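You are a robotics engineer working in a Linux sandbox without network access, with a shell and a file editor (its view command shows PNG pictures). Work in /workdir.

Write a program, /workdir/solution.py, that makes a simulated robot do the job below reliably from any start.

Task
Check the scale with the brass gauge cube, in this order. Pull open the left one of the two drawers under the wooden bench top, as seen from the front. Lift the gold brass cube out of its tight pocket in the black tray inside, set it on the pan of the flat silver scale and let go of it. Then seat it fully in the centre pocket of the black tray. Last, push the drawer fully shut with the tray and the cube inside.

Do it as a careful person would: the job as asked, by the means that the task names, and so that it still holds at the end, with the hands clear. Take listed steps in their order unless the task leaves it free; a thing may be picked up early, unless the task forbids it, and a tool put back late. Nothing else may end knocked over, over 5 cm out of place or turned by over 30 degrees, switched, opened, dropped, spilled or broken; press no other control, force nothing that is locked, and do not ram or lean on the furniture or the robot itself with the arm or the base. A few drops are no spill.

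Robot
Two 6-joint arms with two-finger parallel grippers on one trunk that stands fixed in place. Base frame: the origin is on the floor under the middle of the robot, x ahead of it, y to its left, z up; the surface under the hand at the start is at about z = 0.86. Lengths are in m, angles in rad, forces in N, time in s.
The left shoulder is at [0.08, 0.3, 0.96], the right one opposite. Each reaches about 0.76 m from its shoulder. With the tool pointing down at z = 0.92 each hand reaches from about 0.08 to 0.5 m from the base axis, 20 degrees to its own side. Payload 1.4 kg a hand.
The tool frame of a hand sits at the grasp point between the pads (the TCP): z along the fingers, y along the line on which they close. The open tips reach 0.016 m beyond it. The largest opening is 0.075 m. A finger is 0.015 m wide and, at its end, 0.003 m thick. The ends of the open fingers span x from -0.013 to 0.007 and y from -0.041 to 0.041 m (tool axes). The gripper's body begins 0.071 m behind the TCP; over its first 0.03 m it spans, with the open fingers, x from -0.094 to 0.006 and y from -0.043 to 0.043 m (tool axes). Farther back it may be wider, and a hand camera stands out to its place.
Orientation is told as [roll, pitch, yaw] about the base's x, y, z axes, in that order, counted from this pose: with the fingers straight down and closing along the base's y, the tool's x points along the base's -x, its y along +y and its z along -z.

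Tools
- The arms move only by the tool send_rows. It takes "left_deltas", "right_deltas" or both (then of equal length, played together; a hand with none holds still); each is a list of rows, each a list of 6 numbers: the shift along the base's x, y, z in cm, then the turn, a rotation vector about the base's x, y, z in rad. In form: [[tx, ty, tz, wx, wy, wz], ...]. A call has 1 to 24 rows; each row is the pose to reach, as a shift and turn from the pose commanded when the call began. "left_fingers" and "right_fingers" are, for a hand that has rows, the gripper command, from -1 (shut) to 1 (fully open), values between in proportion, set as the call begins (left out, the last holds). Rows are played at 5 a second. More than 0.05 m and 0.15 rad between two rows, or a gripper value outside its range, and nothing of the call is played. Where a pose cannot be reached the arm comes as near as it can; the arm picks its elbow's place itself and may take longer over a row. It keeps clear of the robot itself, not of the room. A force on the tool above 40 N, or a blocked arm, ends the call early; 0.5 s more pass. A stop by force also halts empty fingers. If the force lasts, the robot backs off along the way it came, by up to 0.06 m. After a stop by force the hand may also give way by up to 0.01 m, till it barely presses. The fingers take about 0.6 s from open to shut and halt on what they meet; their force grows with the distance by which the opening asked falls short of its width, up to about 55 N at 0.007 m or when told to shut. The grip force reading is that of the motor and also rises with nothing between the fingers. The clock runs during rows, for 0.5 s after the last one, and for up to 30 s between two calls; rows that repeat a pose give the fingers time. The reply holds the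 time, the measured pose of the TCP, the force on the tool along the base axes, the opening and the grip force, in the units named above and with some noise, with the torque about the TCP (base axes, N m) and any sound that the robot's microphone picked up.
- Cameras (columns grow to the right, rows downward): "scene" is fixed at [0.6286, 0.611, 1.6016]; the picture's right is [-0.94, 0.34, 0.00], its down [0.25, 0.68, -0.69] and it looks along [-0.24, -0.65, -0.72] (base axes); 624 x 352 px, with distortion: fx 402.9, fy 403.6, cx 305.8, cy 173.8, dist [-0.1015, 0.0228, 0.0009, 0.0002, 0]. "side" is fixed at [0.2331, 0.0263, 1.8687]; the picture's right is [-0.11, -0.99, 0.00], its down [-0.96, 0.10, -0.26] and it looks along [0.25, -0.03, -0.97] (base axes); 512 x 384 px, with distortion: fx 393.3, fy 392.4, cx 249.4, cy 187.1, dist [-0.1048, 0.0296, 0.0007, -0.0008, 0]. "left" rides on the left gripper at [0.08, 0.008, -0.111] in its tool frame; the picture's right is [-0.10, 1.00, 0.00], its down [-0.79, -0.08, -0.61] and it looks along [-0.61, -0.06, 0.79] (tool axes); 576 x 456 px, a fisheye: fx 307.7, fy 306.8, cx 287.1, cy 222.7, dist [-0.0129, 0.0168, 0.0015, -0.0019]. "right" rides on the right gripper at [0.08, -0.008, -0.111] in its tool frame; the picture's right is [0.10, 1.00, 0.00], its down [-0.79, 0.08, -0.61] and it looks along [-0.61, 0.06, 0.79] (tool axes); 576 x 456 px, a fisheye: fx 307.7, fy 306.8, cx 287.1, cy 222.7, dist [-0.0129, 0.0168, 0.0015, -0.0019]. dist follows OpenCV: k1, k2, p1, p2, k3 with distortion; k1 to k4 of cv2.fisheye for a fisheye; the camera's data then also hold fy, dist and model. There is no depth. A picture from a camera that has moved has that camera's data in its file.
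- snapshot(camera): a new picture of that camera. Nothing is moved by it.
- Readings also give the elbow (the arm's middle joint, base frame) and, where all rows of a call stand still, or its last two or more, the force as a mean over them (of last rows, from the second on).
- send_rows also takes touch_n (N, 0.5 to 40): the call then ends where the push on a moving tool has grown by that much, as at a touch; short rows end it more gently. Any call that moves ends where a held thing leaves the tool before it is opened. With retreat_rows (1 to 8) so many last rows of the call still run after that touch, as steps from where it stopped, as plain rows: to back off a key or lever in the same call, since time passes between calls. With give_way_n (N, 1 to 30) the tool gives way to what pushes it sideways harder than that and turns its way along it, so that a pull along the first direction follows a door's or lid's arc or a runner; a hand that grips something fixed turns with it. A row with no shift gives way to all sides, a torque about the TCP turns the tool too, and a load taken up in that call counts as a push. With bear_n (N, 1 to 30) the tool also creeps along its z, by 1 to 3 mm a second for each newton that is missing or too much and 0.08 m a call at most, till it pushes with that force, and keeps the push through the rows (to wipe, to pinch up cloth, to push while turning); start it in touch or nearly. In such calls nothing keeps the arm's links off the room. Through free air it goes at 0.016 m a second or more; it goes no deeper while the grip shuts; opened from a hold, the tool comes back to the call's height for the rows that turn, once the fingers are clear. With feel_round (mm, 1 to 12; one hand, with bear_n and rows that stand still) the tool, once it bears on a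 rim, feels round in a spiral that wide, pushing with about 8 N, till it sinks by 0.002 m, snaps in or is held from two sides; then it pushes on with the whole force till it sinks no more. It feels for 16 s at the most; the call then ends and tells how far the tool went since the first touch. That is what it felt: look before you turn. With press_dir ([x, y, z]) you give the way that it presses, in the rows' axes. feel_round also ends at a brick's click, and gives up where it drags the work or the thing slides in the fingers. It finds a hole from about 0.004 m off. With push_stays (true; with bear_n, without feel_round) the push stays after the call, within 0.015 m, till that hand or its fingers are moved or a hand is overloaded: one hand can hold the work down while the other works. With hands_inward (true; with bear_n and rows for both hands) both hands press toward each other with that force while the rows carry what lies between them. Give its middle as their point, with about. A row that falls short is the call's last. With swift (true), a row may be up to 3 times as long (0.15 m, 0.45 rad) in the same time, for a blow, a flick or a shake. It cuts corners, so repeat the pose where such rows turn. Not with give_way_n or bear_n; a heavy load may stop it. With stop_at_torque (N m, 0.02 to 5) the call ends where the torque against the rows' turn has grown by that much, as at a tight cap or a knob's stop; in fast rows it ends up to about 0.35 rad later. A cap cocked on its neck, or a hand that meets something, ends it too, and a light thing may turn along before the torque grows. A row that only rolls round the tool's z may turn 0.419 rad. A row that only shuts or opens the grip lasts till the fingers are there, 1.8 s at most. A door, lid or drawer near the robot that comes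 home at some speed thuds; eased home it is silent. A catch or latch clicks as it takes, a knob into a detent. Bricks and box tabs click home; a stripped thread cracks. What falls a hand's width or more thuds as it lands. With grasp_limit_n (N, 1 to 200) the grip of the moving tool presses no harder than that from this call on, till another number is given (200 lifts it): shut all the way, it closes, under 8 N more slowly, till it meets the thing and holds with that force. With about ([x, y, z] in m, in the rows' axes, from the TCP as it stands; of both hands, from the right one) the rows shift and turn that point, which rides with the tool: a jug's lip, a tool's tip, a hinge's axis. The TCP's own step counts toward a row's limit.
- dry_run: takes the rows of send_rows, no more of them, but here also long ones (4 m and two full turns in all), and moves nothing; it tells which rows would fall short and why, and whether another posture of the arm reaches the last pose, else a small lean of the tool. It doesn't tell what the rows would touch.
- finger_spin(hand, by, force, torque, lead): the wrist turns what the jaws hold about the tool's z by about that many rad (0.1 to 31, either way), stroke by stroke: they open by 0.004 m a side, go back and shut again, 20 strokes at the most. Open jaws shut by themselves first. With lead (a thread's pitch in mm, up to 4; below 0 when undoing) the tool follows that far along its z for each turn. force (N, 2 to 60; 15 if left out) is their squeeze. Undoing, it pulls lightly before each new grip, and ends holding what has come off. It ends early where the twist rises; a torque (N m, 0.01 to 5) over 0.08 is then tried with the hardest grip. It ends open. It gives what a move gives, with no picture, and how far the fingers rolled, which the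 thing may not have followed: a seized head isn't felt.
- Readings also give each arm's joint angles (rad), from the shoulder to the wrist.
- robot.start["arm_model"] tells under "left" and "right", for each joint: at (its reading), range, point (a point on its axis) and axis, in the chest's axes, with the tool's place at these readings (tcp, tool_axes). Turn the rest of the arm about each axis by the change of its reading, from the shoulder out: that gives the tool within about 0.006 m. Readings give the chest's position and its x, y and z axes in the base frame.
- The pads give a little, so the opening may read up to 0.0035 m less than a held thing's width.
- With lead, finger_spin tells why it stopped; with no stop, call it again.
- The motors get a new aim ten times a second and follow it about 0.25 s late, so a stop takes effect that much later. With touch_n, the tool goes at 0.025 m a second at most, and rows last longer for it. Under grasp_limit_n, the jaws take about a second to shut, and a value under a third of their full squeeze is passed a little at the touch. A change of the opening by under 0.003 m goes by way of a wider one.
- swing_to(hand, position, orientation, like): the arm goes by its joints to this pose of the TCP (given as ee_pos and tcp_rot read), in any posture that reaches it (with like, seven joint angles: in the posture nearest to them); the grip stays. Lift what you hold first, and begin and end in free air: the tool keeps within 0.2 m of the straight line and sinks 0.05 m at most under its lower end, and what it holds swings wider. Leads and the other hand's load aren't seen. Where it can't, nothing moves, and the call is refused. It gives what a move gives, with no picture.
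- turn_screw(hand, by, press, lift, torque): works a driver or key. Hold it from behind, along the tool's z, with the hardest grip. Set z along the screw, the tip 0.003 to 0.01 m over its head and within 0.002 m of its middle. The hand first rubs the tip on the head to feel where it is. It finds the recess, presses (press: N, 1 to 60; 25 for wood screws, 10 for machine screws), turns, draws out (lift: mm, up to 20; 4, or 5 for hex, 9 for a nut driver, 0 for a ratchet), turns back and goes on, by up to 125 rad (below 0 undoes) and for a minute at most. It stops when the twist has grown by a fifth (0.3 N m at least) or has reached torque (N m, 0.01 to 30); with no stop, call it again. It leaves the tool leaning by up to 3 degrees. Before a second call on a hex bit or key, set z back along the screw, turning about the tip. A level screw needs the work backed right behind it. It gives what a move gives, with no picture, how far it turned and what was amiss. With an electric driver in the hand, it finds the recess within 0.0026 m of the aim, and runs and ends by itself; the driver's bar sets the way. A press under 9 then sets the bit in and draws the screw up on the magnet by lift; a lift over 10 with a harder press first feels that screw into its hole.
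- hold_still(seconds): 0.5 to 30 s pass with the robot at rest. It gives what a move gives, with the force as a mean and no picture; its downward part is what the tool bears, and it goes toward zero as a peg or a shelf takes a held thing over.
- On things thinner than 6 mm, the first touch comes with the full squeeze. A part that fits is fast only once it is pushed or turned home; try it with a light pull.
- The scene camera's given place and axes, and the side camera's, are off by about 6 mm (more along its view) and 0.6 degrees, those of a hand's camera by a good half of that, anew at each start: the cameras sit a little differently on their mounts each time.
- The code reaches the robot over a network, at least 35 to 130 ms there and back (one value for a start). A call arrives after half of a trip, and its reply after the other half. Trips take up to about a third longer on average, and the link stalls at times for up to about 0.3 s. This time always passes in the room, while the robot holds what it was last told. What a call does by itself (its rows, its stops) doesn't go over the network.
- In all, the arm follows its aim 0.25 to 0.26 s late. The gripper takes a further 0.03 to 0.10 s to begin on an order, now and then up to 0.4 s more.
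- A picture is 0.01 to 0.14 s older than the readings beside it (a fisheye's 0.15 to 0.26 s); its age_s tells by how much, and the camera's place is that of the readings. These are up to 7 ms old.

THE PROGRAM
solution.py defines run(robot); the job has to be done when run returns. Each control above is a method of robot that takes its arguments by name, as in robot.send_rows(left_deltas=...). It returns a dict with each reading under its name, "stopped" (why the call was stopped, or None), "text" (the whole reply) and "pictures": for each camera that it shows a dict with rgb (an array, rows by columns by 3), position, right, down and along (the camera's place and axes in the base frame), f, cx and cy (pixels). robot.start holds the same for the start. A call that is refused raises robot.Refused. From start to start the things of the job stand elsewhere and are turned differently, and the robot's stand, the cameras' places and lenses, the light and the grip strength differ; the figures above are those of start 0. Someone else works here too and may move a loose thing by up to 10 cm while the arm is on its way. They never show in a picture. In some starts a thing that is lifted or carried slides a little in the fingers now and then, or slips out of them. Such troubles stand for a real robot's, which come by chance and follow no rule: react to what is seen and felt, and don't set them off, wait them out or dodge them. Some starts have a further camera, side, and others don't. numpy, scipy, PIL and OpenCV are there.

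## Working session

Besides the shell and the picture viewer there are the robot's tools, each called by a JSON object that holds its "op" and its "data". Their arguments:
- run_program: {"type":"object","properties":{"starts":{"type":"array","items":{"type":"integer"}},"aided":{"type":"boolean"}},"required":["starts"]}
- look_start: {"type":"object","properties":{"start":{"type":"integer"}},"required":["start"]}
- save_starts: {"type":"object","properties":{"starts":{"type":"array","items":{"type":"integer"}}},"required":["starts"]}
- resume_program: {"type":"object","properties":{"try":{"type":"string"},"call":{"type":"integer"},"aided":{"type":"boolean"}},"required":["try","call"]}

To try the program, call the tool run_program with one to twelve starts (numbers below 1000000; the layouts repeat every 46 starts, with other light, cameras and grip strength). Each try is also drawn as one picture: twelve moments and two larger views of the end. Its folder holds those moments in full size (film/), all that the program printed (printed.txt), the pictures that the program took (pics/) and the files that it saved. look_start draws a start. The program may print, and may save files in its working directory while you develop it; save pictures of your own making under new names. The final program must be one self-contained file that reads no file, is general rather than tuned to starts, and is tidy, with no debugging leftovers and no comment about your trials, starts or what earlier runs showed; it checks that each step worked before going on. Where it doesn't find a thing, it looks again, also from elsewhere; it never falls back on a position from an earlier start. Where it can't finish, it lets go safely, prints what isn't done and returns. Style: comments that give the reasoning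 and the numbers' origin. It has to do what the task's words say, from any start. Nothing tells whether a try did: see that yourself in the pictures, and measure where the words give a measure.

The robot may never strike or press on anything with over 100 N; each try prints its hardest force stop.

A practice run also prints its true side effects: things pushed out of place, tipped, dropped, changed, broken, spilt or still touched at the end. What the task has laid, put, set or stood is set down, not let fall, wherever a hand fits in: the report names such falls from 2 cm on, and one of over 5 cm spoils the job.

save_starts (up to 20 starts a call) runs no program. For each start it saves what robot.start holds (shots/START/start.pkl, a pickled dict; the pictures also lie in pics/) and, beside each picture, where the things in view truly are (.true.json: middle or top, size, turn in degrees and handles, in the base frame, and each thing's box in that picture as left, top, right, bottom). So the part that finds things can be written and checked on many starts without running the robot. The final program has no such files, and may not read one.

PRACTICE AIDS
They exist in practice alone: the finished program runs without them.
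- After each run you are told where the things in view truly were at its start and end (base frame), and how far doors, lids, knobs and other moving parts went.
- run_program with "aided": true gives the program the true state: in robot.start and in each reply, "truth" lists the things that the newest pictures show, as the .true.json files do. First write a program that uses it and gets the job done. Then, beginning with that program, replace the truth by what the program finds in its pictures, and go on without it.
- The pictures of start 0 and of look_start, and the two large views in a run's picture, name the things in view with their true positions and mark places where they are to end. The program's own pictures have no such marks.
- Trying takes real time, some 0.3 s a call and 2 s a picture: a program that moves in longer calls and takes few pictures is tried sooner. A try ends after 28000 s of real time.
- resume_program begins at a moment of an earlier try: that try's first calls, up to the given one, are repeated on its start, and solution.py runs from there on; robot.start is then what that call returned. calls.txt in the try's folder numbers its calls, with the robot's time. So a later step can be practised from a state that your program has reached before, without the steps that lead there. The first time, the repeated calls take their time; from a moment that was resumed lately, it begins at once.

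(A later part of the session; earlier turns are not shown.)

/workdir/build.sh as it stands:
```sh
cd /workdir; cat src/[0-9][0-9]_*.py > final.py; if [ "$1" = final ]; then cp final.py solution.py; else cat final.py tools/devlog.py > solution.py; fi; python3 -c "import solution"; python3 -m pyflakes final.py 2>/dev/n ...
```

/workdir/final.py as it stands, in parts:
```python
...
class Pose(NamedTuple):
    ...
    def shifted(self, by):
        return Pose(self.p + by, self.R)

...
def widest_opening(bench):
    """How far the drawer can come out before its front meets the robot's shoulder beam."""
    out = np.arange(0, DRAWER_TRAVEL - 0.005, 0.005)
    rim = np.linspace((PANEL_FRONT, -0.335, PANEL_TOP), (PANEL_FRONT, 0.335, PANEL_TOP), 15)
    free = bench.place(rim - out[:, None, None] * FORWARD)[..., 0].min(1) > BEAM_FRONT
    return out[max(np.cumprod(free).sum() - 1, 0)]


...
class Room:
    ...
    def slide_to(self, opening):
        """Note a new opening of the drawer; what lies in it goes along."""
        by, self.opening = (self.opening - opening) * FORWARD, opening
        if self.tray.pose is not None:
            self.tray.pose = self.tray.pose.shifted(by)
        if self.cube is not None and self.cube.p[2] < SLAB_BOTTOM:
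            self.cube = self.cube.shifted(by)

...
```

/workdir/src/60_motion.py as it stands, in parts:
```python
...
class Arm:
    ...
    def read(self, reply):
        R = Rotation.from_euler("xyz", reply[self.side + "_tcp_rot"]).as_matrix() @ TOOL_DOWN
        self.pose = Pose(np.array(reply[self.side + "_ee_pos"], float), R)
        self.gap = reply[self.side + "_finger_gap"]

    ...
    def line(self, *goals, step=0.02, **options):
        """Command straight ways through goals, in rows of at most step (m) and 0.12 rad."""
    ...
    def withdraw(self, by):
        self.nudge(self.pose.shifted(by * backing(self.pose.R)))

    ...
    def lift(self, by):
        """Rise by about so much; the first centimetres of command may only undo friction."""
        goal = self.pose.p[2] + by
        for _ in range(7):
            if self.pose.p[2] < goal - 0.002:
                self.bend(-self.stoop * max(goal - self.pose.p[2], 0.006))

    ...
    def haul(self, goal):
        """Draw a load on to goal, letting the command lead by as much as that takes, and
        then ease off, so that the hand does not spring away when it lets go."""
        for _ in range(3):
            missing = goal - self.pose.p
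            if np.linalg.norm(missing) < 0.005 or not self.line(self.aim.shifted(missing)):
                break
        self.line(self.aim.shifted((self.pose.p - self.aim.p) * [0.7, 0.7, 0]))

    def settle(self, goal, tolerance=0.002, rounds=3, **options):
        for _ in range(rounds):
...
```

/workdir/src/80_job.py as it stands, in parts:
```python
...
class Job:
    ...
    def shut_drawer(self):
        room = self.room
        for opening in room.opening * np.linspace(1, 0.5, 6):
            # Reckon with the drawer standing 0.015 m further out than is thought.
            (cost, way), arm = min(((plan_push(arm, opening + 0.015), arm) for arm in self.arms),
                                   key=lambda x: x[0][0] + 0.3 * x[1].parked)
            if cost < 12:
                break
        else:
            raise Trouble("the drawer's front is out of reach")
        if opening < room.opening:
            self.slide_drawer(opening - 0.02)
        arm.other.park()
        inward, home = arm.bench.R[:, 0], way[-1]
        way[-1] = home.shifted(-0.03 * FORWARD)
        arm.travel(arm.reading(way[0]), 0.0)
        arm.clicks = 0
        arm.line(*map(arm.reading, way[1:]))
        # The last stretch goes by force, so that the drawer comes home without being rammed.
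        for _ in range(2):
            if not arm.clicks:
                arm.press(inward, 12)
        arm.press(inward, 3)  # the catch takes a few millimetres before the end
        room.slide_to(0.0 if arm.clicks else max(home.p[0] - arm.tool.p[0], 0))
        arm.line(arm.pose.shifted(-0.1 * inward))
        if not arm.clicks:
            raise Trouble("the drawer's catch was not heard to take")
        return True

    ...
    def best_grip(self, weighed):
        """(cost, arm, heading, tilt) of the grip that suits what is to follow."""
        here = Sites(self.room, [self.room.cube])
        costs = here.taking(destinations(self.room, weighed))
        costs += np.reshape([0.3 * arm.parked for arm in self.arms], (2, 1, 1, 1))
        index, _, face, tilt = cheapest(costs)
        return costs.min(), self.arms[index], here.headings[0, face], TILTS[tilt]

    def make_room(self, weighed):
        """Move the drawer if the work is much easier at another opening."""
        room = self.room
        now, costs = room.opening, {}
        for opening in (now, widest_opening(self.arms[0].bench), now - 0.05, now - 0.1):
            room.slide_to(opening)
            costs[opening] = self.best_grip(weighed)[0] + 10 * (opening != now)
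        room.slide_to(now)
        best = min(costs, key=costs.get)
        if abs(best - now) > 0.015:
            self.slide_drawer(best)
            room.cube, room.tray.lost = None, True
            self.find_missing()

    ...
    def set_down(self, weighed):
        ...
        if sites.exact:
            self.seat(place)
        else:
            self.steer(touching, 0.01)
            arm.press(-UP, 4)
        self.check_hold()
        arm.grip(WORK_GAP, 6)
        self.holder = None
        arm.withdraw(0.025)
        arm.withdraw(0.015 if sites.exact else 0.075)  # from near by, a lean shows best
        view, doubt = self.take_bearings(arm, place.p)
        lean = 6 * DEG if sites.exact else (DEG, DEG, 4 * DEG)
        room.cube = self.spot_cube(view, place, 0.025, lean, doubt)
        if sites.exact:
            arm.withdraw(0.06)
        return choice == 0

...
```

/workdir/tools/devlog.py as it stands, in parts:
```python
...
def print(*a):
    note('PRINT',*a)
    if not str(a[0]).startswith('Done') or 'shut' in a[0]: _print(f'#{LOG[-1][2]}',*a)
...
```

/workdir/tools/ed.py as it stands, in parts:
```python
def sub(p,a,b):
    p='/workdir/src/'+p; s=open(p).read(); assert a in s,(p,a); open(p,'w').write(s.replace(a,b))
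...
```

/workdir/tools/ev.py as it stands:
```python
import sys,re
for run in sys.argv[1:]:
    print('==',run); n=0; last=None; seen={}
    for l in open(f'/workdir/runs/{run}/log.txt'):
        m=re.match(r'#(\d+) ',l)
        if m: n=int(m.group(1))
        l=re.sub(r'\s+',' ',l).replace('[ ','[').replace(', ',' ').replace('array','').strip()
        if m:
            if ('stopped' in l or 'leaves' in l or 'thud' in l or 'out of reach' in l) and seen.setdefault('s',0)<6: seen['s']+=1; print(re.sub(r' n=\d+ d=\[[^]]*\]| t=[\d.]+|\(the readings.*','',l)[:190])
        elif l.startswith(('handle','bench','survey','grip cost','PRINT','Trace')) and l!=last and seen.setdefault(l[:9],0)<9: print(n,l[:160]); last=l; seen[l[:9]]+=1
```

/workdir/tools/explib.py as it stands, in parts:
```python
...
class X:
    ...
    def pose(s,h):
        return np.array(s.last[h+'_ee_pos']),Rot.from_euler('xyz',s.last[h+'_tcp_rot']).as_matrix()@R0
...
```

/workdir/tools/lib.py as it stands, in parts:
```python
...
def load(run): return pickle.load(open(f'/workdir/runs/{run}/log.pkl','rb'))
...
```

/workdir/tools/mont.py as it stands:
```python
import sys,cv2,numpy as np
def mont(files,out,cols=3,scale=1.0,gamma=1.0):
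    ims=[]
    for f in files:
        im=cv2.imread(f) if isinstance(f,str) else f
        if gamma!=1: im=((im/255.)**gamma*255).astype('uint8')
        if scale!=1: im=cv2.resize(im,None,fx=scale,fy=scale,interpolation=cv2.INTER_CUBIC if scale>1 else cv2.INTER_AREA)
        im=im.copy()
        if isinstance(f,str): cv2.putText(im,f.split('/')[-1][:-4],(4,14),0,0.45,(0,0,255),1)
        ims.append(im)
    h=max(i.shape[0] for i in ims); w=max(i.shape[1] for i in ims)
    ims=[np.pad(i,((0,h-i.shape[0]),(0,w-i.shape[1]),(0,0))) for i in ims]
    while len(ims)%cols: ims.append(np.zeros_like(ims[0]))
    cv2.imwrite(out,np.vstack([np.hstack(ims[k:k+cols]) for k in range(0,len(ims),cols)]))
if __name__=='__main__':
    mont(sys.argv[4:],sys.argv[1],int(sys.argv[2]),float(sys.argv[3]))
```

```bash
cd /workdir; python3 tools/ev.py 023_start2 | cut -c1-150 | head -30; cat tools/st.py; python3 tools/st.py 023_start2 75 330 | cut -c1-150 | head -50
```

```text
== 023_start2
3 bench err [14. -23. 0.] yaw 0.0 lean [0. 0. 0.]
6 handle err [-2. 15. -4.] yaw 0.0 lean [1.2 -0.4 1.1]
8 handle err [-2. 10. -2.] yaw 0.0 lean [1.2 -0.2 1.3]
10 handle err [-4. 9. -2.] yaw 0.0 lean [1.3 -0.3 0.6]
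18 PRINT Done: open the left drawer.
20 survey opening 0.341 true 0.3429 tray (([-44.5 -147. ]) 0) scale None ['err [-3. 5. 6.] yaw 0.0 lean [1.1 -0.6 0.6]']
22 survey opening 0.341 true 0.3429 tray (([-44.5 -147. ]) 0) scale [127.5 -181.3] ['err [-9. 5. 1.] yaw 0.0 lean [1. 0.2 0.6]']
22 grip cost 17.1 right heading -1 tilt 36 opening 0.341
22 grip cost 14.4 right heading -1 tilt 32 opening 0.350
22 grip cost 1251.8 right heading -1 tilt 52 opening 0.291
22 grip cost 2350.6 right heading -91 tilt -4 opening 0.241
22 grip cost 17.1 right heading -1 tilt 36 opening 0.341
54 PRINT Done: set the cube on the scale.
54 grip cost 16.2 right heading 14 tilt 52 opening 0.341
54 grip cost 13.4 right heading 14 tilt 48 opening 0.350
54 grip cost 1192.3 right heading 14 tilt 36 opening 0.291
54 grip cost 1191.4 right heading 14 tilt 36 opening 0.241
695 PRINT Setback: the tray has been moved.
699 survey opening 0.341 true 0.3426 tray (([-88.2 -163.2]) -5) scale [127.5 -181.3] ['err [-3. 58. 2.] yaw 0.0 lean [1.8 0.9 0.1]']
744 PRINT Done: seat the cube in the centre pocket.
751 PRINT Done: shut the drawer.
import sys,re
run=sys.argv[1]; a=int(sys.argv[2]); b=int(sys.argv[3]); n=0; line=''
for l in open(f'/workdir/runs/{run}/log.txt'):
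    m=re.match(r'#(\d+) ',l)
    if m: n=int(m.group(1))
    if not a<=n<=b: continue
    l=re.sub(r'\s+',' ',l).replace('[ ','[').replace(' ]',']').replace(', ',' ').replace('. ',' ').replace('.]',']').strip()
    if m and ' snap ' in l:
        print(line); tag=l.split()[3].replace('take_bearings<','').split('<')[0]; line=f'{n} {tag[:5]} '+(l.split('cube rel ')[1].replace('yaw ','y').replace('tilt ','t') if 'cube rel' in l else '')
    elif m:
        if 'stopped' in l: line+=' STOP'
        if ' grip<' in l: line+=' G'+re.search(r'gap=0.0(\d+)',l+'0').group(1) if 'gap=0.0/' not in l else ' G0'
    elif l.startswith('bearings'):
        line+=' | '+(' '.join(w for w in('LOW','UNSEEN') if w in l))+(l.split('held')[1].replace('yaw ','y').replace('lean ','') if 'held' in l else '')
    elif l.startswith('in hand'): line+=' | slip '+l.split('change ')[1].replace('-0 ','0 ').replace('-0]','0]').replace(' [0 0 0]','')
    elif l.startswith('spot'): line+=' '+l.replace('yaw ','y').replace('lean ','')
    elif l.startswith(('PRINT','grip cost')): line+=' '+l
print(line)

78 steer [-24 1.4 61] y0.0 t2 |  [-24.2 1.1 60.7] y-0.1 [-0.3 -0.1]
85 seat [4.2 7.1 37] y0.0 t3 |  [3.3 7.3 37.2] y0.4 [-0.3 -2.1]
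105 seat [4.2 2.8 22] y-1.0 t3 |  [3.2 2.3 22.6] y-0.0 [-0.5 -0.9]
113 seat [4.2 -0 15] y-1.0 t3 | LOW [3 -0.8 14.3] y-0.3 [-0.9 -0.3]
125 seat [3.5 0.7 15] y-1.0 t3 | LOW [0.4 1 13.7] y0.0 [0.3 -0.4] G457
129 set_d [2.1 -0.7 14] y1.0 t8 |  spot [4.8 -0.7 13.4] y0.1 [-9.6 1.4] grip cost 21.1 right heading -0 tilt 52 opening 0.341 grip cost 21.1 right hea
132 pick [2.1 -0.7 14] y1.0 t8 |  spot [3.3 -1 12.9] y1.5 [-4.1 0.1]
136 pick [2.1 -0.7 14] y1.0 t8 |  spot [3.1 -0.9 13] y1.1 [-4.9 -0]
140 pick [2.1 -0.7 14] y1.0 t8 |  spot [2.7 -0.9 14.5] y1.6 [-0.9 0.3]
144 pick [2.1 -0.7 14] y1.0 t8 |  spot [1.5 -0.9 14.5] y1.0 [-1.8 0.2]
148 pick [2.1 -0.7 14] y1.0 t8 |  spot [1.5 -0.8 14.8] y1.9 [-1.9 0.3] G243
158 pick [-12 2.1 81] y0.0 t7 | slip [1.2 -1 0.9] [0 -9.7 0]
160 set_d [-105.4 67.2 109] y-13.0 t7 |  [-106.8 70.2 106.3] y-13.4 [1.4 1.4]
164 steer [-93.3 96.2 62] y-10.0 t6 | UNSEEN [-98.2 100.2 58.9] y-10.4 [0 1.8]
168 steer [-89.8 113.8 40] y-10.0 t7 | UNSEEN [-95 117.8 36.9] y-10.8 [0.1 2] G461
178 set_d [-85.6 125.2 4] y-10.0 t0 | UNSEEN spot [-86.2 128.5 0.6] y-9.2 [-0.7 -1.5] grip cost 19.7 right heading 81 tilt 48 opening 0.341 grip cost 
180 pick [-85.6 125.2 4] y-10.0 t0 | UNSEEN spot [-84.9 128.5 1.4] y-8.7 [-0.6 -1.5]
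182 pick [-85.6 125.2 4] y-10.0 t0 | UNSEEN spot [-88.8 129.1 1.2] y-8.9 [-1.1 -1.6]
184 pick [-85.6 125.2 4] y-10.0 t0 | UNSEEN spot [-90.5 129.9 1.4] y-8.5 [-1.1 -2.3]
186 pick [-85.6 125.2 4] y-10.0 t0 | LOW spot [-91.6 128.1 3] y-9.5 [-0.8 -0.3]
190 pick [-85.6 125.2 4] y-10.0 t0 | LOW spot [-91.7 130.2 2.6] y-7.8 [-0.2 1.7] G243
197 pick [-89.1 114.6 76] y-9.0 t1 | slip [1.6 -2.5 -0.7] [0 5.9 0]
199 set_d [-233.3 33.9 -44] y2.0 t9 | slip [1 0.2 2.8] [0 2 0] |  [-238.3 35.2 -45.1] y1.4 [2.8 -1]
201 steer [-28.3 -0 57] y0.0 t12 |  [-27.1 1 56.4] y0.8 [-1.6 0.2]
205 seat [2.1 6.4 33] y0.0 t13 | slip [1.6 -0.1 1.7] [0 2.8 0] |  [3.6 6.2 30.6] y0.3 [2.6 -1.8]
212 seat [2.8 1.4 27] y-1.0 t15 |  [3.3 1.9 25] y-0.0 [-1.8 0.5]
220 seat [0.7 2.1 18] y-1.0 t13 | slip [-1.6 0 -2.3] [0 -9.7 0] | LOW [1.3 1 18.3] y-0.3 [-9.6 0.4]
232 seat [-1.4 -1.4 13] y-1.0 t1 | slip [-2.7 0.1 2.6] [0 3 0] |  [3.1 -1.3 12.7] y0.2 [2.6 -1]
244 seat [-0.7 0.7 13] y0.0 t2 | slip [7.5 -0.3 -6.6] [0 4.3 0] |  [-6.6 -0.4 11.8] y0.7 [3.9 0.1]
255 seat [13.3 5.2 31] y-1.0 t7 | slip [-3.5 0.2 3.9] [0 3.6 0] |  [14 5.5 29.8] y0.1 [2.7 -1.9]
263 seat [2.1 3.6 25] y-1.0 t9 |  [1.9 3.9 23.9] y0.2 [0.3 0.9]
271 seat [1.4 0 15] y-1.0 t9 | slip [2.9 -0.4 -3.5] [0 -2.6 0] | LOW [-2.5 -1.6 12.4] y-0.2 [-2.1 1.9]
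282 seat [0.7 -0.7 14] y-1.0 t7 | LOW [-1.7 -0.5 11.1] y0.1 [0.2 1.8] G463
286 set_d [0 -1.4 14] y0.0 t7 |  spot [4.3 -1.1 13] y-0.4 [-9.1 1.4] grip cost 20.9 right heading -1 tilt 52 opening 0.341 grip cost 20.9 right headin
289 pick [0 -1.4 14] y0.0 t7 |  spot [0.7 -1.4 12.8] y1.1 [-3.5 0.2]
291 pick [0 -1.4 14] y0.0 t7 |  spot [2.4 -1.5 12.7] y1.0 [-5.1 0.4]
293 pick [0 -1.4 14] y0.0 t7 |  spot [1.2 -1.5 14.3] y0.4 [-1 0.1]
296 pick [0 -1.4 14] y0.0 t7 | LOW spot [-3.3 -2.1 12.9] y0.9 [0.5 -0.1]
300 pick [0 -1.4 14] y0.0 t7 | LOW spot [-4.8 -0.6 13.2] y1.1 [-0 -0.4] G248
306 pick [-19.8 -1 78] y1.0 t6 | slip [-1 -2.6 2] [0 2.2 0]
308 set_d [-50.1 -3.3 111] y1.0 t8 |  [-49.5 -3.4 110] y0.9 [-0.6 0.4]
310 steer [-26.1 -2.1 61] y1.0 t8 |  [-27.2 -2.2 60.2] y0.3 [0.3 0.5]
313 seat [5.1 10.2 32] y0.0 t9 |  [5 10.1 30.9] y-0.4 [-1.3 -2.2]
317 seat [2.6 4.4 25] y1.0 t8 |  [2.7 4.4 24.3] y0.9 [1.3 -0.6]
330 seat [2.9 -1.3 15] y-1.0 t10 | slip [3.6 -0.1 -4] [0 2.4 0] | LOW [-3.6 -1.8 12] y-0.3 [2.1 1.1]
```

```bash
cd /workdir; cat > /tmp/t3.py <<'E'
exec(open('/workdir/tools/lib.py').read())
for run in sys.argv[1:]:
    last=None; out=[]
    for t,sd,n,kw,r in load(run):
        D={x['name']:x for x in r.get('truth',[])}
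        p=D.get('black sample tray middle centre pocket'); d=D.get('left inspection bench drawer')
        if p and d:
            q=np.array(p.get('top',p.get('centre')))[:2]-np.array(d['centre'])[:2]-d['now']*np.array(d['axis'])[:2]*0
            if last is None or np.linalg.norm(q-last)>0.003: out.append(f"#{n} {t[:18]} {(q*1000).round()} {p['yaw']} op {d['now']}"); last=q
    print(run,out)
E
python3 /tmp/t3.py 023_start{2,0,3,4,10,18}; python3 tools/st.py 023_start2 660 750 | cut -c1-130
```

```text
023_start2 ['#14 open_drawer [ -31. -182.] -135.0 op 0.3306', '#233 bend<descend<seat [ -36. -182.] -136.0 op 0.3429', '#248 bend<lift<seat [ -37. -179.] -136.0 op 0.3428', '#273 bend<descend<seat [ -32. -180.] -136.0 op 0.3428', '#283 grip<set_down [ -37. -182.] -137.0 op 0.3428', '#284 withdraw<set_down [ -58. -183.] -137.0 op 0.3428', '#302 bend<lift<pick [ -61. -185.] -138.0 op 0.3428', '#350 withdraw<set_down [ -64. -187.] -138.0 op 0.3427', '#466 bend<descend<seat [ -61. -189.] -138.0 op 0.3425', '#477 withdraw<set_down [ -66. -191.] -139.0 op 0.3425', '#530 bend<descend<seat [ -69. -192.] -139.0 op 0.3425', '#548 bend<lift<seat [ -72. -193.] -139.0 op 0.3425', '#549 bend<lift<seat [ -75. -195.] -139.0 op 0.3425', '#592 grip<pick [ -79. -198.] -140.0 op 0.3425', '#638 withdraw<set_down [ -89. -198.] -140.0 op 0.3425', '#693 withdraw<set_down [-115. -199.] -140.0 op 0.3426']
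023_start0 ['#17 open_drawer [ -39. -174.] -135.0 op 0.4358', '#233 bend<descend<seat [ -42. -176.] -135.0 op 0.4358']
023_start3 ['#17 open_drawer [-26. -39.] -90.0 op 0.3418']
023_start4 ['#12 open_drawer [-70. -33.] -135.0 op 0.3446', '#29 grip<pick [-67. -36.] -134.0 op 0.3447']
023_start10 ['#14 open_drawer [-25. -20.] -90.0 op 0.3172']
023_start18 ['#15 open_drawer [-63. -27.] -135.0 op 0.4056']

660 steer [-28.7 3.2 57] y0.0 t5 |  [-28.7 2.3 57.1] y0.4 [0.8 0]
664 seat [2.6 10.9 31] y-1.0 t4 |  [3.7 10.7 31] y-0.0 [-0.5 -2.2]
669 seat [3.2 3.8 23] y-1.0 t5 |  [3 3.3 22.9] y0.2 [0.3 -0.6]
682 seat [3.6 -0.4 16] y-1.0 t6 | LOW [2.3 -0.2 14] y-0.2 [-1.1 1.5]
691 seat [3.6 -0.4 15] y-1.0 t4 | LOW [1.7 -1.1 12.1] y-0.2 [2.9 2.1] G464
695 set_d [0.8 -0.6 14] y2.0 t7 PRINT Setback: the tray has been moved G464
699 surve [0.8 -0.6 14] y2.0 t7 spot [2.6 -2.6 11.1] y-2.5 [-0.4 0.6] grip cost 3.3 right heading 83 tilt 8 opening 0.341
701 pick [0.8 -0.6 14] y2.0 t7 |  spot [-0.9 -0.8 12.5] y5.7 [-0.8 0]
703 pick [0.8 -0.6 14] y2.0 t7 |  spot [-1.2 -0.6 11.9] y8.5 [0.1 -0.1]
705 pick [0.8 -0.6 14] y2.0 t7 |  spot [-0.2 -0.2 12.3] y6.6 [-1.4 -1.1]
707 pick [0.8 -0.6 14] y2.0 t7 |  spot [-0.2 -0.2 12.6] y6.2 [-1.8 -1.3] G246
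714 pick [0.7 0.8 84] y6.0 t2
716 set_d [-240.4 -48.1 -46] y-4.0 t3 |  [-246.9 6.1 -48] y-5.1 [-0.1 -1.1]
719 steer [4.1 1.7 65] y0.0 t4 |  [3.3 0.9 64.9] y-0.0 [0.4 0.5]
724 seat [7.2 8.3 33] y-1.0 t2 |  [6.7 8.7 32.6] y0.1 [-1.1 -0.9]
730 seat [2.4 5.8 25] y-1.0 t2 |  [2.9 5.3 24.4] y-0.1 [0.4 -0.8]
739 seat [-0.7 -0.8 13] y0.0 t4 |  [-0.6 -1 13.5] y0.2 [0.3 2.1] G456
743 set_d [-0.7 -0.8 12] y0.0 t0 |  spot [-0.6 -0.9 12.7] y0.5 [0.8 -1.1] PRINT Done: seat the cube in the centre pocket
```

```bash
cd /workdir; for s in 0 3 4 18; do grep shut_drawer runs/023_start$s/log.txt | sed -E 's/ t=[0-9.]+//; s/\(the readings.*//; s/gap=[^ ]*//; s/<shut_drawer//' | cut -c1-150 | tail -6; done; sed -n '/^#134 /,/^#141 /p' runs/023_start10/log.txt | sed -E 's/ t=[0-9.]+//; s/\(the readings.*//' | cut -c1-220
```

```text
#246 l shut_drawer n=24 d=[ 275.2 -265.7  -78.3] p=[0.5827, -0.0806, 0.7551] F=[-5.5, 4.6, 3.7]   
#247 l shut_drawer n=3 d=[ 35.5 -34.3  -2.6] p=[0.6202, -0.116, 0.7539] F=[-8.7, 7.5, 6.8]   
#248 l press n=6 d=[0. 0. 0.] p=[0.634, -0.1273, 0.7548] F=[5.0, -4.3, -5.9]  stopped in row 6 (left hand): the force on the tool passed its limit at 
#249 l press n=6 d=[0. 0. 0.] p=[0.6343, -0.1313, 0.7555] F=[-2.9, 1.7, -1.3]   
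#250 l press n=6 d=[0. 0. 0.] p=[0.6347, -0.1328, 0.7561] F=[-9.4, 5.4, 3.8]   
#251 l shut_drawer n=5 d=[-71.9  69.5   0. ] p=[0.5652, -0.065, 0.7575] F=[3.5, -3.5, -7.1]   
#188 r shut_drawer n=24 d=[328.8  -0.  -78.5] p=[0.5665, -0.2336, 0.781] F=[-8.5, 0.0, 6.5]   
#189 r shut_drawer n=3 d=[38.   0.  -3.3] p=[0.6072, -0.2329, 0.7781] F=[-6.2, -0.7, 4.0]   
#190 r press n=6 d=[0. 0. 0.] p=[0.6269, -0.233, 0.7784] F=[-6.8, -0.7, 2.4]   
#191 r press n=6 d=[0. 0. 0.] p=[0.6504, -0.2329, 0.7903] F=[-25.2, -3.0, 11.8]   ['heard: click']
#192 r press n=6 d=[0. 0. 0.] p=[0.6499, -0.2318, 0.7908] F=[-10.3, 0.0, 5.7]   
#193 r shut_drawer n=5 d=[-100.    0.    0.] p=[0.5541, -0.2342, 0.7807] F=[1.4, -0.2, -3.3]   
#143 r shut_drawer n=24 d=[ 219.6 -223.4  -78.3] p=[0.5235, -0.1538, 0.7712] F=[-1.2, 3.6, -0.4]   
#144 r shut_drawer n=3 d=[ 23.8 -24.2  -2.6] p=[0.551, -0.1805, 0.7698] F=[-2.0, 3.4, -0.9]   
#145 r press n=6 d=[0. 0. 0.] p=[0.5638, -0.1942, 0.7709] F=[-4.9, -1.4, 2.4]   
#146 r press n=6 d=[0. 0. 0.] p=[0.5716, -0.2024, 0.7759] F=[-11.0, 2.1, 4.7]   ['heard: click']
#147 r press n=6 d=[0. 0. 0.] p=[0.5714, -0.2021, 0.776] F=[-6.7, 1.9, 2.1]   
#148 r shut_drawer n=5 d=[-70.1  71.3   0. ] p=[0.5095, -0.1433, 0.7654] F=[2.1, 0.7, -2.4]   
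#190 l shut_drawer n=24 d=[ 258.5 -258.5  -78.3] p=[0.547, -0.0423, 0.7828] F=[-6.9, 4.5, 4.9]   
#191 l shut_drawer n=3 d=[ 32.3 -32.3  -2.6] p=[0.58, -0.0744, 0.781] F=[-7.3, 5.1, 6.0]   
#192 l press n=6 d=[0. 0. 0.] p=[0.5953, -0.0891, 0.7815] F=[-7.0, 5.0, 2.2]   
#193 l press n=6 d=[0. 0. 0.] p=[0.6087, -0.0966, 0.7893] F=[-14.6, 11.6, 8.4]   ['heard: click']
#194 l press n=6 d=[0. 0. 0.] p=[0.6089, -0.0964, 0.7901] F=[2.7, 3.3, -1.4]   
#195 l shut_drawer n=5 d=[-70.7  70.7   0. ] p=[0.536, -0.0296, 0.7743] F=[3.1, -1.8, -4.4]   
#134 r bend<lift<pick n=2 d=[0.1 0.  6. ] p=[0.7189, -0.1333, 0.9222] F=[16.3, 3.8, -1.1] gap=0.0245/40.3  
#135 r bend<lift<pick n=2 d=[0.  0.  5.9] p=[0.7178, -0.1331, 0.9232] F=[-1.3, -0.3, -2.7] gap=0.0245/40.7  
#136 r bend<lift<pick n=2 d=[-0.  -0.   5.9] p=[0.7178, -0.1333, 0.9295] F=[-4.1, -0.5, -4.0] gap=0.0245/41.0  
#137 r pick n=2 d=[-2.2 -0.5 13. ] p=[0.7158, -0.1342, 0.9399] F=[3.7, 0.4, -3.6] gap=0.0245/40.2  
#138 r withdraw<pick n=4 d=[-24.3  -6.9  29.5] p=[0.6968, -0.1391, 0.9908] F=[2.3, 0.1, 1.0] gap=0.0/38.7 stopped in row 4 (right hand): the held thing left the tool; the commanded pose is now the measured one ['stopped 
#139 snap right pick TRUE cube rel [-34. -47.  12.] yaw 41.0 tilt 0
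PRINT Setback: the cube has slipped out of the fingers.
#140 r travel<survey<find_missing n=3 d=[-99.3  40.6  27.8] p=[0.5995, -0.0983, 1.0147] F=[9.2, 4.0, 3.0] gap=0.0744/0.0  
#141 snap right survey<find_missing TRUE cube rel [-34. -47.  12.] yaw 41.0 tilt 0
```

```bash
cd /workdir; cat > /tmp/e.py <<'E'
exec(open('/workdir/tools/ed.py').read())
sub('80_job.py','''        for opening in (now, widest_opening(self.arms[0].bench), now - 0.05, now - 0.1):
            room.slide_to(opening)
            costs[opening] = self.best_grip(weighed)[0] + 10 * (opening != now)
''','''        # The arms disagree by a centimetre; the hopeful one at worst ends with a light touch.
        widest = max(widest_opening(arm.bench) for arm in self.arms) + 0.008
        for opening in (now, widest, now - 0.05, now - 0.1):
            room.slide_to(opening)
            costs[opening] = self.best_grip(weighed)[0] + 5 * (opening != now)
''')
sub('80_job.py','if abs(best - now) > 0.015:','if abs(best - now) > 0.012:')
sub('80_job.py','''        arm.withdraw(0.025)
        arm.withdraw(0.015 if sites.exact else 0.075)  # from near by, a lean shows best
''','''        arm.lift(0.01)  # the fingertips may have sunk onto the surface, and must not drag it
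        arm.withdraw(0.03 if sites.exact else 0.09)  # from near by, a lean shows best
''')
sub('60_motion.py','''        for _ in range(3):
            missing = goal - self.pose.p
            if np.linalg.norm(missing) < 0.005 or not self.line(self.aim.shifted(missing)):
                break
''','''        for _ in range(3):
            missing = goal - self.pose.p
            if np.linalg.norm(missing) < 0.005 or not self.line(self.aim.shifted(missing)):
                break
            if np.linalg.norm(goal - self.pose.p) > 0.9 * np.linalg.norm(missing) > 0.012:
                break  # it is blocked
''')
E
python3 /tmp/e.py; sh build.sh; grep -h "haul" runs/023_start{0,2,3,4,10,18}/log.txt | sed -E 's/ t=[0-9.]+//; s/\(the readings.*//; s/gap=[^ ]*//' | cut -c1-130 | head -24
```

```text
#18 l haul<open_drawer n=1 d=[ 3.9 -3.8  0. ] p=[0.3924, 0.2634, 0.7697] F=[2.8, 4.9, -1.4]   
#19 l haul<open_drawer n=1 d=[ 0.1 10.5  0. ] p=[0.3922, 0.2661, 0.7697] F=[3.0, -2.6, -1.1]   
#15 r haul<open_drawer n=1 d=[-13.1   7.5   0.8] p=[0.3932, 0.0696, 0.7577] F=[6.9, 4.9, -3.0]   
#16 r haul<open_drawer n=1 d=[11.1 -6.6  0. ] p=[0.3939, 0.0686, 0.7576] F=[4.8, 9.4, -2.6]   
#18 r haul<open_drawer n=2 d=[-23.2   0.    0. ] p=[0.2488, -0.0226, 0.7589] F=[4.9, 2.4, -1.6]   
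#19 r haul<open_drawer n=1 d=[14.  3.  0.] p=[0.2496, -0.0225, 0.7592] F=[-2.1, -5.7, -0.3]   
#13 l haul<open_drawer n=1 d=[2.3 0.4 0. ] p=[0.4005, 0.1356, 0.7546] F=[0.0, -5.3, -8.3]   
#15 l haul<open_drawer n=2 d=[-22.5   0.    0. ] p=[0.2877, 0.0963, 0.7493] F=[7.3, -0.3, -1.4]   
#16 l haul<open_drawer n=1 d=[14.1  4.6  0. ] p=[0.2892, 0.0975, 0.7488] F=[-2.2, -0.7, 2.6]   
#16 l haul<open_drawer n=1 d=[3.  1.2 0. ] p=[0.3817, 0.2859, 0.7615] F=[2.3, -3.2, -3.8]   
```

```bash
cd /workdir; cat > /tmp/e.py <<'E'
exec(open('/workdir/tools/ed.py').read())
sub('60_motion.py','''            if np.linalg.norm(goal - self.pose.p) > 0.9 * np.linalg.norm(missing) > 0.012:
                break  # it is blocked
''','')
sub('60_motion.py','''        for _ in range(3):
            missing = goal''','''        for _ in range(2):
            missing = goal''')
E
python3 /tmp/e.py; sh build.sh
```

```text
(no output)
```

{"op": "run_program", "data": {"starts": [2,15,20,10,1,14,23,16], "aided": true}}

```text
start 2: the program ran to its end; ended at 342 s after 235 calls; force stops 0; side effects: none; picture: runs/024_start2/film.png
truly, at the start (base frame, m): left inspection bench drawer middle [0.78, -0.308, 0.737], slid to 0.0 (shut 0.0, open 0.445); parts scale pan top [0.614, -0.402, 0.878], turned -135.0 degrees; parts scale tare button middle [0.501, -0.367, 0.879], slid to -0.0 (shut 0.0, open 0.002); parts scale middle [0.601, -0.389, 0.869], turned -135.0 degrees; hand brush middle [0.247, -0.644, 0.899], turned -132.0 degrees
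truly, at the end (base frame, m): left inspection bench drawer middle [0.78, -0.308, 0.737], slid to -0.0 (shut 0.0, open 0.445); brass cube middle [0.752, -0.486, 0.727], turned -44.0 degrees; parts scale pan top [0.614, -0.402, 0.878], turned -135.0 degrees; hand brush middle [0.247, -0.644, 0.899], turned -132.0 degrees; parts scale tare button middle [0.501, -0.367, 0.879], slid to -0.0 (shut 0.0, open 0.002); parts scale middle [0.601, -0.389, 0.869], turned -135.0 degrees
truly, parts that move: left inspection bench drawer slides from 0 (shut) to 445 (open) mm: 0 at the start, 0 to 380 on the way, -0 at the end; parts scale tare button slides from 0 (shut) to 2 (open) mm: -0 at the start, -0 to -0 on the way, -0 at the end; press ram slides from 0 (shut) to 38 (open) mm: -0 at the start, -0 to -0 on the way, -0 at the end; press lever turns from 0 (shut) to 90 (open) degrees: -0 at the start, -0 to -0 on the way, -0 at the end
#234 Done: shut the drawer.

start 15: the program ran to its end; ended at 1084 s after 789 calls; force stops 0; side effects: brass cube was dropped, not set down; picture: runs/024_start15/film.png
truly, at the start (base frame, m): left inspection bench drawer middle [0.886, -0.131, 0.737], slid to 0.0 (shut 0.0, open 0.445); parts scale pan top [0.72, -0.225, 0.878], turned -135.0 degrees; hand brush middle [0.353, -0.467, 0.899], turned -132.0 degrees; parts scale tare button middle [0.607, -0.19, 0.879], slid to -0.0 (shut 0.0, open 0.002)
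truly, at the end (base frame, m): left inspection bench drawer middle [0.886, -0.131, 0.737], slid to -0.0 (shut 0.0, open 0.445); brass cube middle [0.906, -0.363, 0.727], turned -141.0 degrees; parts scale pan top [0.72, -0.225, 0.878], turned -135.0 degrees; hand brush middle [0.353, -0.467, 0.899], turned -132.0 degrees; microfibre cloth middle [0.166, -0.777, 0.863]; right inspection bench drawer middle [0.386, -0.632, 0.737], slid to 0.0 (shut 0.0, open 0.445); inspection card middle [0.573, -0.601, 0.86], turned -131.0 degrees
truly, parts that move: left inspection bench drawer slides from 0 (shut) to 445 (open) mm: 0 at the start, 0 to 444.4 on the way, -0 at the end; parts scale tare button slides from 0 (shut) to 2 (open) mm: -0 at the start, -0 to -0 on the way, -0 at the end; right inspection bench drawer slides from 0 (shut) to 445 (open) mm: 0 at the start, 0 to 0 on the way, 0 at the end; press ram slides from 0 (shut) to 38 (open) mm: -0 at the start, -0 to -0 on the way, -0 at the end; press lever turns from 0 (shut) to 90 (open) degrees: -0 at the start, -0 to -0 on the way, -0 at the end
#25 Setback: the tray has been moved.
#62 Setback: the cube has slipped out of the fingers.
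#94 Setback: the tray has been moved.
#120 Setback: the cube is not where it was.
#319 Setback: the left hand was stopped at its work.
#628 Setback: the cube has slipped out of the fingers.
#687 Setback: the cube has slipped out of the fingers.
#788 Done: shut the drawer.

start 20: the program ran to its end; ended at 248 s after 162 calls; force stops 0; side effects: none; picture: runs/024_start20/film.png
truly, at the start (base frame, m): left inspection bench drawer middle [0.851, -0.237, 0.737], slid to 0.0 (shut 0.0, open 0.445); parts scale pan top [0.684, -0.331, 0.878], turned -135.0 degrees; hand brush middle [0.318, -0.573, 0.899], turned -132.0 degrees; right inspection bench drawer middle [0.35, -0.738, 0.737], slid to 0.0 (shut 0.0, open 0.445); inspection card middle [0.537, -0.707, 0.86], turned -131.0 degrees; parts scale tare button middle [0.572, -0.296, 0.879], slid to -0.0 (shut 0.0, open 0.002); microfibre cloth middle [0.131, -0.883, 0.863]
truly, at the end (base frame, m): left inspection bench drawer middle [0.851, -0.237, 0.737], slid to -0.0 (shut 0.0, open 0.445); parts scale pan top [0.684, -0.331, 0.878], turned -135.0 degrees; hand brush middle [0.318, -0.573, 0.899], turned -132.0 degrees; parts scale tare button middle [0.572, -0.296, 0.879], slid to -0.0 (shut 0.0, open 0.002)
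truly, parts that move: left inspection bench drawer slides from 0 (shut) to 445 (open) mm: 0 at the start, 0 to 399.2 on the way, -0 at the end; right inspection bench drawer slides from 0 (shut) to 445 (open) mm: 0 at the start, 0 to 0 on the way, 0 at the end; parts scale tare button slides from 0 (shut) to 2 (open) mm: -0 at the start, -0 to -0 on the way, -0 at the end; press ram slides from 0 (shut) to 38 (open) mm: -0 at the start, -0 to -0 on the way, -0 at the end; press lever turns from 0 (shut) to 90 (open) degrees: -0 at the start, -0 to -0 on the way, -0 at the end
#161 Done: shut the drawer.

start 10: the program ran to its end; ended at 250 s after 154 calls; force stops 0; side effects: none; picture: runs/024_start10/film.png
truly, at the start (base frame, m): left inspection bench drawer middle [0.819, 0.084, 0.737], slid to 0.0 (shut 0.0, open 0.445); parts scale pan top [0.768, -0.1, 0.878], turned -90.0 degrees; parts scale tare button middle [0.664, -0.155, 0.879], slid to -0.0 (shut 0.0, open 0.002); hand brush middle [0.68, -0.53, 0.899], turned -87.0 degrees; parts scale middle [0.75, -0.1, 0.869], turned -90.0 degrees
truly, at the end (base frame, m): left inspection bench drawer middle [0.819, 0.084, 0.737], slid to -0.0 (shut 0.0, open 0.445); brass cube middle [0.793, 0.065, 0.727], turned 89.0 degrees; parts scale pan top [0.768, -0.1, 0.878], turned -90.0 degrees; black sample tray middle centre pocket top [0.794, 0.064, 0.715], turned -91.0 degrees
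truly, parts that move: left inspection bench drawer slides from 0 (shut) to 445 (open) mm: 0 at the start, 0 to 344.1 on the way, -0 at the end; parts scale tare button slides from 0 (shut) to 2 (open) mm: -0 at the start, -0 to -0 on the way, -0 at the end; press ram slides from 0 (shut) to 38 (open) mm: -0 at the start, -0 to -0 on the way, -0 at the end; press lever turns from 0 (shut) to 90 (open) degrees: -0 at the start, -0 to -0 on the way, -0 at the end
#153 Done: shut the drawer.

start 1: the program ran to its end; ended at 565 s after 265 calls; force stops 0; side effects: none; picture: runs/024_start1/film.png
truly, at the start (base frame, m): left inspection bench drawer middle [0.869, 0.034, 0.737], slid to 0.0 (shut 0.0, open 0.445); parts scale pan top [0.818, -0.15, 0.878], turned -90.0 degrees; parts scale tare button middle [0.714, -0.205, 0.879], slid to -0.0 (shut 0.0, open 0.002)
truly, at the end (base frame, m): left inspection bench drawer middle [0.474, 0.034, 0.737], slid to 0.3958 (shut 0.0, open 0.445); brass cube middle [0.361, 0.015, 0.719], turned -158.0 degrees; parts scale pan top [0.818, -0.15, 0.878], turned -90.0 degrees; black sample tray middle centre pocket top [0.446, -0.086, 0.715], turned -91.0 degrees
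truly, parts that move: left inspection bench drawer slides from 0 (shut) to 445 (open) mm: 0 at the start, 0 to 396 on the way, 395.8 at the end; parts scale tare button slides from 0 (shut) to 2 (open) mm: -0 at the start, -0 to -0 on the way, -0 at the end; press ram slides from 0 (shut) to 38 (open) mm: -0 at the start, -0 to -0 on the way, -0 at the end
#123 Setback: the cube has slipped out of the fingers.
#128 Setback: the cube is not where it was.
#139 Setback: no grip on the cube is within reach.
#150 Setback: the cube is not where it was.
#162 Setback: the cube is not where it was.
#174 Setback: the cube is not where it was.
#182 Setback: the cube is not where it was.
#194 Setback: the cube is not where it was.
#203 Setback: the cube is not where it was.
#210 Setback: the cube is not where it was.
#224 Setback: the scale has been moved.
#232 Setback: the cube is not where it was.
#234 Setback: no grip on the cube is within reach.
#242 Setback: the cube is not where it was.
#256 Setback: the cube is not where it was.
#264 Setback: the cube is not where it was.
#264 Not done, since the cube is not where it was: seat the cube in the centre pocket; shut the drawer.

start 14: the program ran to its end; ended at 241 s after 152 calls; force stops 0; side effects: none; picture: runs/024_start14/film.png
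truly, at the start (base frame, m): left inspection bench drawer middle [0.851, -0.096, 0.737], slid to 0.0 (shut 0.0, open 0.445); parts scale pan top [0.684, -0.19, 0.878], turned -135.0 degrees; parts scale tare button middle [0.572, -0.155, 0.879], slid to -0.0 (shut 0.0, open 0.002); parts scale middle [0.672, -0.177, 0.869], turned -135.0 degrees; hand brush middle [0.318, -0.432, 0.899], turned -132.0 degrees; inspection card middle [0.537, -0.566, 0.86], turned -131.0 degrees; right inspection bench drawer middle [0.35, -0.596, 0.737], slid to 0.0 (shut 0.0, open 0.445); reject dish middle [0.467, -0.721, 0.881], turned -135.0 degrees; ink pad middle [0.679, -0.707, 0.868], turned -135.0 degrees
truly, at the end (base frame, m): left inspection bench drawer middle [0.851, -0.096, 0.737], slid to -0.0 (shut 0.0, open 0.445); brass cube middle [0.836, -0.077, 0.727], turned -134.0 degrees; parts scale pan top [0.684, -0.19, 0.878], turned -135.0 degrees; black sample tray middle centre pocket top [0.836, -0.077, 0.715], turned -135.0 degrees; hand brush middle [0.318, -0.432, 0.899], turned -132.0 degrees; microfibre cloth middle [0.131, -0.741, 0.863]; inspection card middle [0.537, -0.566, 0.86], turned -131.0 degrees; right inspection bench drawer middle [0.35, -0.596, 0.737], slid to 0.0 (shut 0.0, open 0.445); reject dish middle [0.467, -0.721, 0.881], turned -135.0 degrees
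truly, parts that move: left inspection bench drawer slides from 0 (shut) to 445 (open) mm: 0 at the start, 0 to 419.6 on the way, -0 at the end; parts scale tare button slides from 0 (shut) to 2 (open) mm: -0 at the start, -0 to -0 on the way, -0 at the end; right inspection bench drawer slides from 0 (shut) to 445 (open) mm: 0 at the start, 0 to 0 on the way, 0 at the end; press ram slides from 0 (shut) to 38 (open) mm: -0 at the start, -0 to -0 on the way, -0 at the end; press lever turns from 0 (shut) to 90 (open) degrees: -0 at the start, -0 to -0 on the way, -0 at the end
#151 Done: shut the drawer.

start 23: the program ran to its end; ended at 47 s after 39 calls; force stops 0; side effects: none; picture: runs/024_start23/film.png
truly, at the start (base frame, m): left inspection bench drawer middle [0.78, -0.167, 0.737], slid to 0.0 (shut 0.0, open 0.445); parts scale pan top [0.614, -0.26, 0.878], turned -135.0 degrees; parts scale tare button middle [0.501, -0.226, 0.879], slid to -0.0 (shut 0.0, open 0.002); parts scale middle [0.601, -0.247, 0.869], turned -135.0 degrees; hand brush middle [0.247, -0.502, 0.899], turned -132.0 degrees; inspection card middle [0.467, -0.636, 0.86], turned -131.0 degrees; right inspection bench drawer middle [0.28, -0.667, 0.737], slid to 0.0 (shut 0.0, open 0.445); blue cube tray middle [0.771, -0.064, 0.865], turned -135.0 degrees
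truly, at the end (base frame, m): left inspection bench drawer middle [0.78, -0.167, 0.737], slid to 0.0 (shut 0.0, open 0.445); parts scale pan top [0.614, -0.26, 0.878], turned -135.0 degrees; hand brush middle [0.247, -0.502, 0.899], turned -132.0 degrees; inspection card middle [0.467, -0.636, 0.86], turned -131.0 degrees; parts scale tare button middle [0.501, -0.226, 0.879], slid to -0.0 (shut 0.0, open 0.002); right inspection bench drawer middle [0.28, -0.667, 0.737], slid to 0.0 (shut 0.0, open 0.445); reject dish middle [0.396, -0.792, 0.881], turned -135.0 degrees
truly, parts that move: left inspection bench drawer slides from 0 (shut) to 445 (open) mm: 0 at the start, 0 to 0 on the way, 0 at the end; parts scale tare button slides from 0 (shut) to 2 (open) mm: -0 at the start, -0 to -0 on the way, -0 at the end; right inspection bench drawer slides from 0 (shut) to 445 (open) mm: 0 at the start, 0 to 0 on the way, 0 at the end
#10 Setback: the bench's left drawer does not show.
#19 Setback: the bench's left drawer does not show.
#28 Setback: the bench's left drawer does not show.
#37 Setback: the bench's left drawer does not show.
#37 Not done, since the bench's left drawer does not show: open the left drawer; set the cube on the scale; seat the cube in the centre pocket; shut the drawer.

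start 16: the program ran to its end; ended at 252 s after 119 calls; force stops 0; side effects: none; picture: runs/024_start16/film.png
truly, at the start (base frame, m): left inspection bench drawer middle [0.819, 0.184, 0.737], slid to 0.0 (shut 0.0, open 0.445); parts scale pan top [0.768, 0.0, 0.878], turned -90.0 degrees; hand brush middle [0.68, -0.43, 0.899], turned -87.0 degrees; parts scale tare button middle [0.664, -0.055, 0.879], slid to -0.0 (shut 0.0, open 0.002)
truly, at the end (base frame, m): left inspection bench drawer middle [0.38, 0.184, 0.737], slid to 0.4395 (shut 0.0, open 0.445); brass cube middle [0.722, 0.037, 0.89], turned 11.0 degrees; parts scale pan top [0.768, 0.0, 0.878], turned -90.0 degrees; black sample tray middle centre pocket top [0.48, 0.034, 0.715], turned -90.0 degrees
truly, parts that move: left inspection bench drawer slides from 0 (shut) to 445 (open) mm: 0 at the start, 0 to 439.5 on the way, 439.5 at the end; parts scale tare button slides from 0 (shut) to 2 (open) mm: -0 at the start, -0 to -0 on the way, -0 at the end; press ram slides from 0 (shut) to 38 (open) mm: -0 at the start, -0 to -0 on the way, -0 at the end; press lever turns from 0 (shut) to 90 (open) degrees: -0 at the start, -0 to -0 on the way, -0 at the end
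#88 Setback: the cube has slipped out of the fingers.
#90 Setback: no grip on the cube is within reach.
#92 Setback: no grip on the cube is within reach.
#94 Setback: no grip on the cube is within reach.
#96 Setback: no grip on the cube is within reach.
#98 Setback: no grip on the cube is within reach.
#100 Setback: no grip on the cube is within reach.
#102 Setback: no grip on the cube is within reach.
#104 Setback: no grip on the cube is within reach.
#106 Setback: no grip on the cube is within reach.
#108 Setback: no grip on the cube is within reach.
#110 Setback: no grip on the cube is within reach.
#112 Setback: no grip on the cube is within reach.
#114 Setback: no grip on the cube is within reach.
#116 Setback: no grip on the cube is within reach.
#118 Setback: no grip on the cube is within reach.
#118 Not done, since no grip on the cube is within reach: seat the cube in the centre pocket; shut the drawer.
```

```bash
cd /workdir; cat > tools/fin.py <<'E'
import sys,re,glob
for run in sys.argv[1:]:
  for d in sorted(glob.glob(f'/workdir/runs/{run}_start*')):
    L=open(d+'/log.txt').read().split('\n'); T=[l for l in L if 'TRUE' in l]
    ends=[i for i,l in enumerate(L) if 'Done: set the cube' in l]; pan=[l for l in L[:ends[0]] if 'TRUE' in l][-1].split('rel')[1] if ends else ''
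    print(d.split('_')[-1],'pan',re.sub(r'\s+',' ',pan),'| end',re.sub(r'\s+',' ',T[-1].split('rel')[1]) if T else '','| picks',sum(' grip<pick' in l for l in L),'seat looks',sum('snap' in l and '<seat' in l for l in L),'slides',sum('grip<slide' in l for l in L)//2)
E
python3 tools/fin.py 024; python3 tools/st.py 024_start16 60 92 | cut -c1-230;  python3 tools/st.py 024_start1 95 176 | cut -c1-230
```

```text
start1 pan  [-49. -38. 12.] yaw -2.0 tilt 0 | end  [-86.7 99.5 4. ] yaw 23.0 tilt 90 | picks 3 seat looks 0 slides 0
start10 pan  [-33. 3. 12.] yaw 15.0 tilt 0 | end  [-0. 1. 12.] yaw 0.0 tilt 0 | picks 3 seat looks 3 slides 0
start14 pan  [ 2.8 11.3 12. ] yaw -15.0 tilt 0 | end  [ 0.7 0.7 12. ] yaw 1.0 tilt 0 | picks 3 seat looks 3 slides 0
start15 pan  [ 2.1 -13.4 12. ] yaw -44.0 tilt 0 | end  [-1.4 -0.1 12. ] yaw -1.0 tilt 0 | picks 14 seat looks 28 slides 1
start16 pan  [-43. 37. 12.] yaw 0.0 tilt 0 | end  [-46. 37. 12.] yaw 11.0 tilt 0 | picks 2 seat looks 0 slides 1
start2 pan  [-14.8 3.5 12. ] yaw 30.0 tilt 0 | end  [-0.7 -0.7 12. ] yaw 1.0 tilt 0 | picks 3 seat looks 10 slides 1
start20 pan  [-15.6 7.1 12. ] yaw -45.0 tilt 0 | end  [-0.7 -0.7 12. ] yaw 1.0 tilt 0 | picks 3 seat looks 3 slides 0
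start23 pan  | end  | picks 0 seat looks 0 slides 0

60 steer [-49 40 37] y0.0 t16 | LOW [-52.8 40.9 38] y0.3 [-16.6 -0.4] G452
70 set_d [-43 37 12] y0.0 t0 |  spot [-48.1 38.1 13.1] y0.1 [-0.6 -0] PRINT Done: set the cube on the scale grip cost 20.5 left heading -1 tilt 68 opening 0.440 grip cost 20.5 left heading -1 tilt 68 opening 0.440 grip cost 20.1 l
72 pick [-43 37 12] y0.0 t0 |  spot [-44.1 38.2 12.1] y0.2 [-0.7 0.1]
75 pick [-43 37 12] y0.0 t0 |  spot [-50.4 39.3 13.5] y1.3 [-0.3 0.3] G247 STOP
88 pick [-46 37 12] y11.0 t0 PRINT Setback: the cube has slipped out of the fingers
90 surve [-46 37 12] y11.0 t0 spot [-48 37.4 12] y10.8 [-1.2 0.4] grip cost 1205.0 left heading 11 tilt 68 opening 0.440 grip cost 1205.0 left heading 11 tilt 68 opening 0.440 grip cost 1204.9 left heading 11 tilt 68 opening 0.443
92 surve [-46 37 12] y11.0 t0 spot [-49.1 37.2 12.2] y9.9 [-0.6 -0] grip cost 1181.6 left heading 11 tilt 68 opening 0.440 grip cost 1181.6 left heading 11 tilt 68 opening 0.440 grip cost 1181.2 left heading 11 tilt 68 opening 0.4
 G457
103 set_d [-49 -38 12] y-2.0 t0 |  spot [-49.9 -38.4 11.9] y-2.1 [-1 -0] PRINT Done: set the cube on the scale grip cost 21.3 right heading -1 tilt 68 opening 0.392 grip cost 21.3 right heading -1 tilt 68 opening 0.392 grip cost 1
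105 pick [-49 -38 12] y-2.0 t0 |  spot [-52.6 -39.5 12.8] y-2.9 [-0 -0.2]
108 pick [-49 -38 12] y-2.0 t0 | UNSEEN spot [-55.1 -41.2 12.6] y-3.5 [0.1 -0.2] G242
122 pick [-80 -43 60] y-2.0 t1 | slip [-0.2 -3.3 -1.8] [0 -3 0] STOP PRINT Setback: the cube has slipped out of the fingers
125 surve [-86.7 99.5 4] y23.0 t90 spot [-87.6 99.2 3.3] y24.4 [-0.8 -0.4] grip cost 8.1 left heading 25 tilt -8 opening 0.401
128 pick [-86.7 99.5 4] y23.0 t90 |  spot None PRINT Setback: the cube is not where it was G454
132 surve [-86.7 99.5 4] y23.0 t90 spot None
135 surve [-86.7 99.5 4] y23.0 t90 spot None
137 surve [-86.7 99.5 4] y23.0 t90 spot None
139 surve [-86.7 99.5 4] y23.0 t90 spot [-65.7 96.7 96.6] y28.1 [1.2 -0.2] grip cost 2217.3 right heading 28 tilt 68 opening 0.395 grip cost 2217.3 right heading 28 tilt 68 opening 0.395 grip cost 2215.2 right heading 28 tilt 68 o
141 surve [-86.7 99.5 4] y23.0 t90 spot None
143 surve [-86.7 99.5 4] y23.0 t90 spot None
145 surve [-86.7 99.5 4] y23.0 t90 spot None
148 surve [-86.7 99.5 4] y23.0 t90 spot [-181.4 507.2 167.1] y-38.2 [-1.7 1.2] grip cost 9.7 left heading -39 tilt 68 opening 0.395
150 pick [-86.7 99.5 4] y23.0 t90 |  spot None PRINT Setback: the cube is not where it was
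153 surve  spot None
155 surve [-86.7 99.5 4] y23.0 t90 spot None
157 surve [-86.7 99.5 4] y23.0 t90 spot None
160 surve [-86.7 99.5 4] y23.0 t90 spot [-169.1 516.7 159.8] y9.4 [-1.1 1.7] grip cost 7.0 left heading 9 tilt 56 opening 0.395
162 pick [-86.7 99.5 4] y23.0 t90 |  spot None PRINT Setback: the cube is not where it was
165 surve  spot None
167 surve [-86.7 99.5 4] y23.0 t90 spot None
169 surve [-86.7 99.5 4] y23.0 t90 spot None
172 surve [-86.7 99.5 4] y23.0 t90 spot [-172.3 527.1 157.3] y-34.0 [-0.6 0.6] grip cost 8.2 left heading -34 tilt 64 opening 0.395
174 pick [-86.7 99.5 4] y23.0 t90 |  spot None PRINT Setback: the cube is not where it was
```

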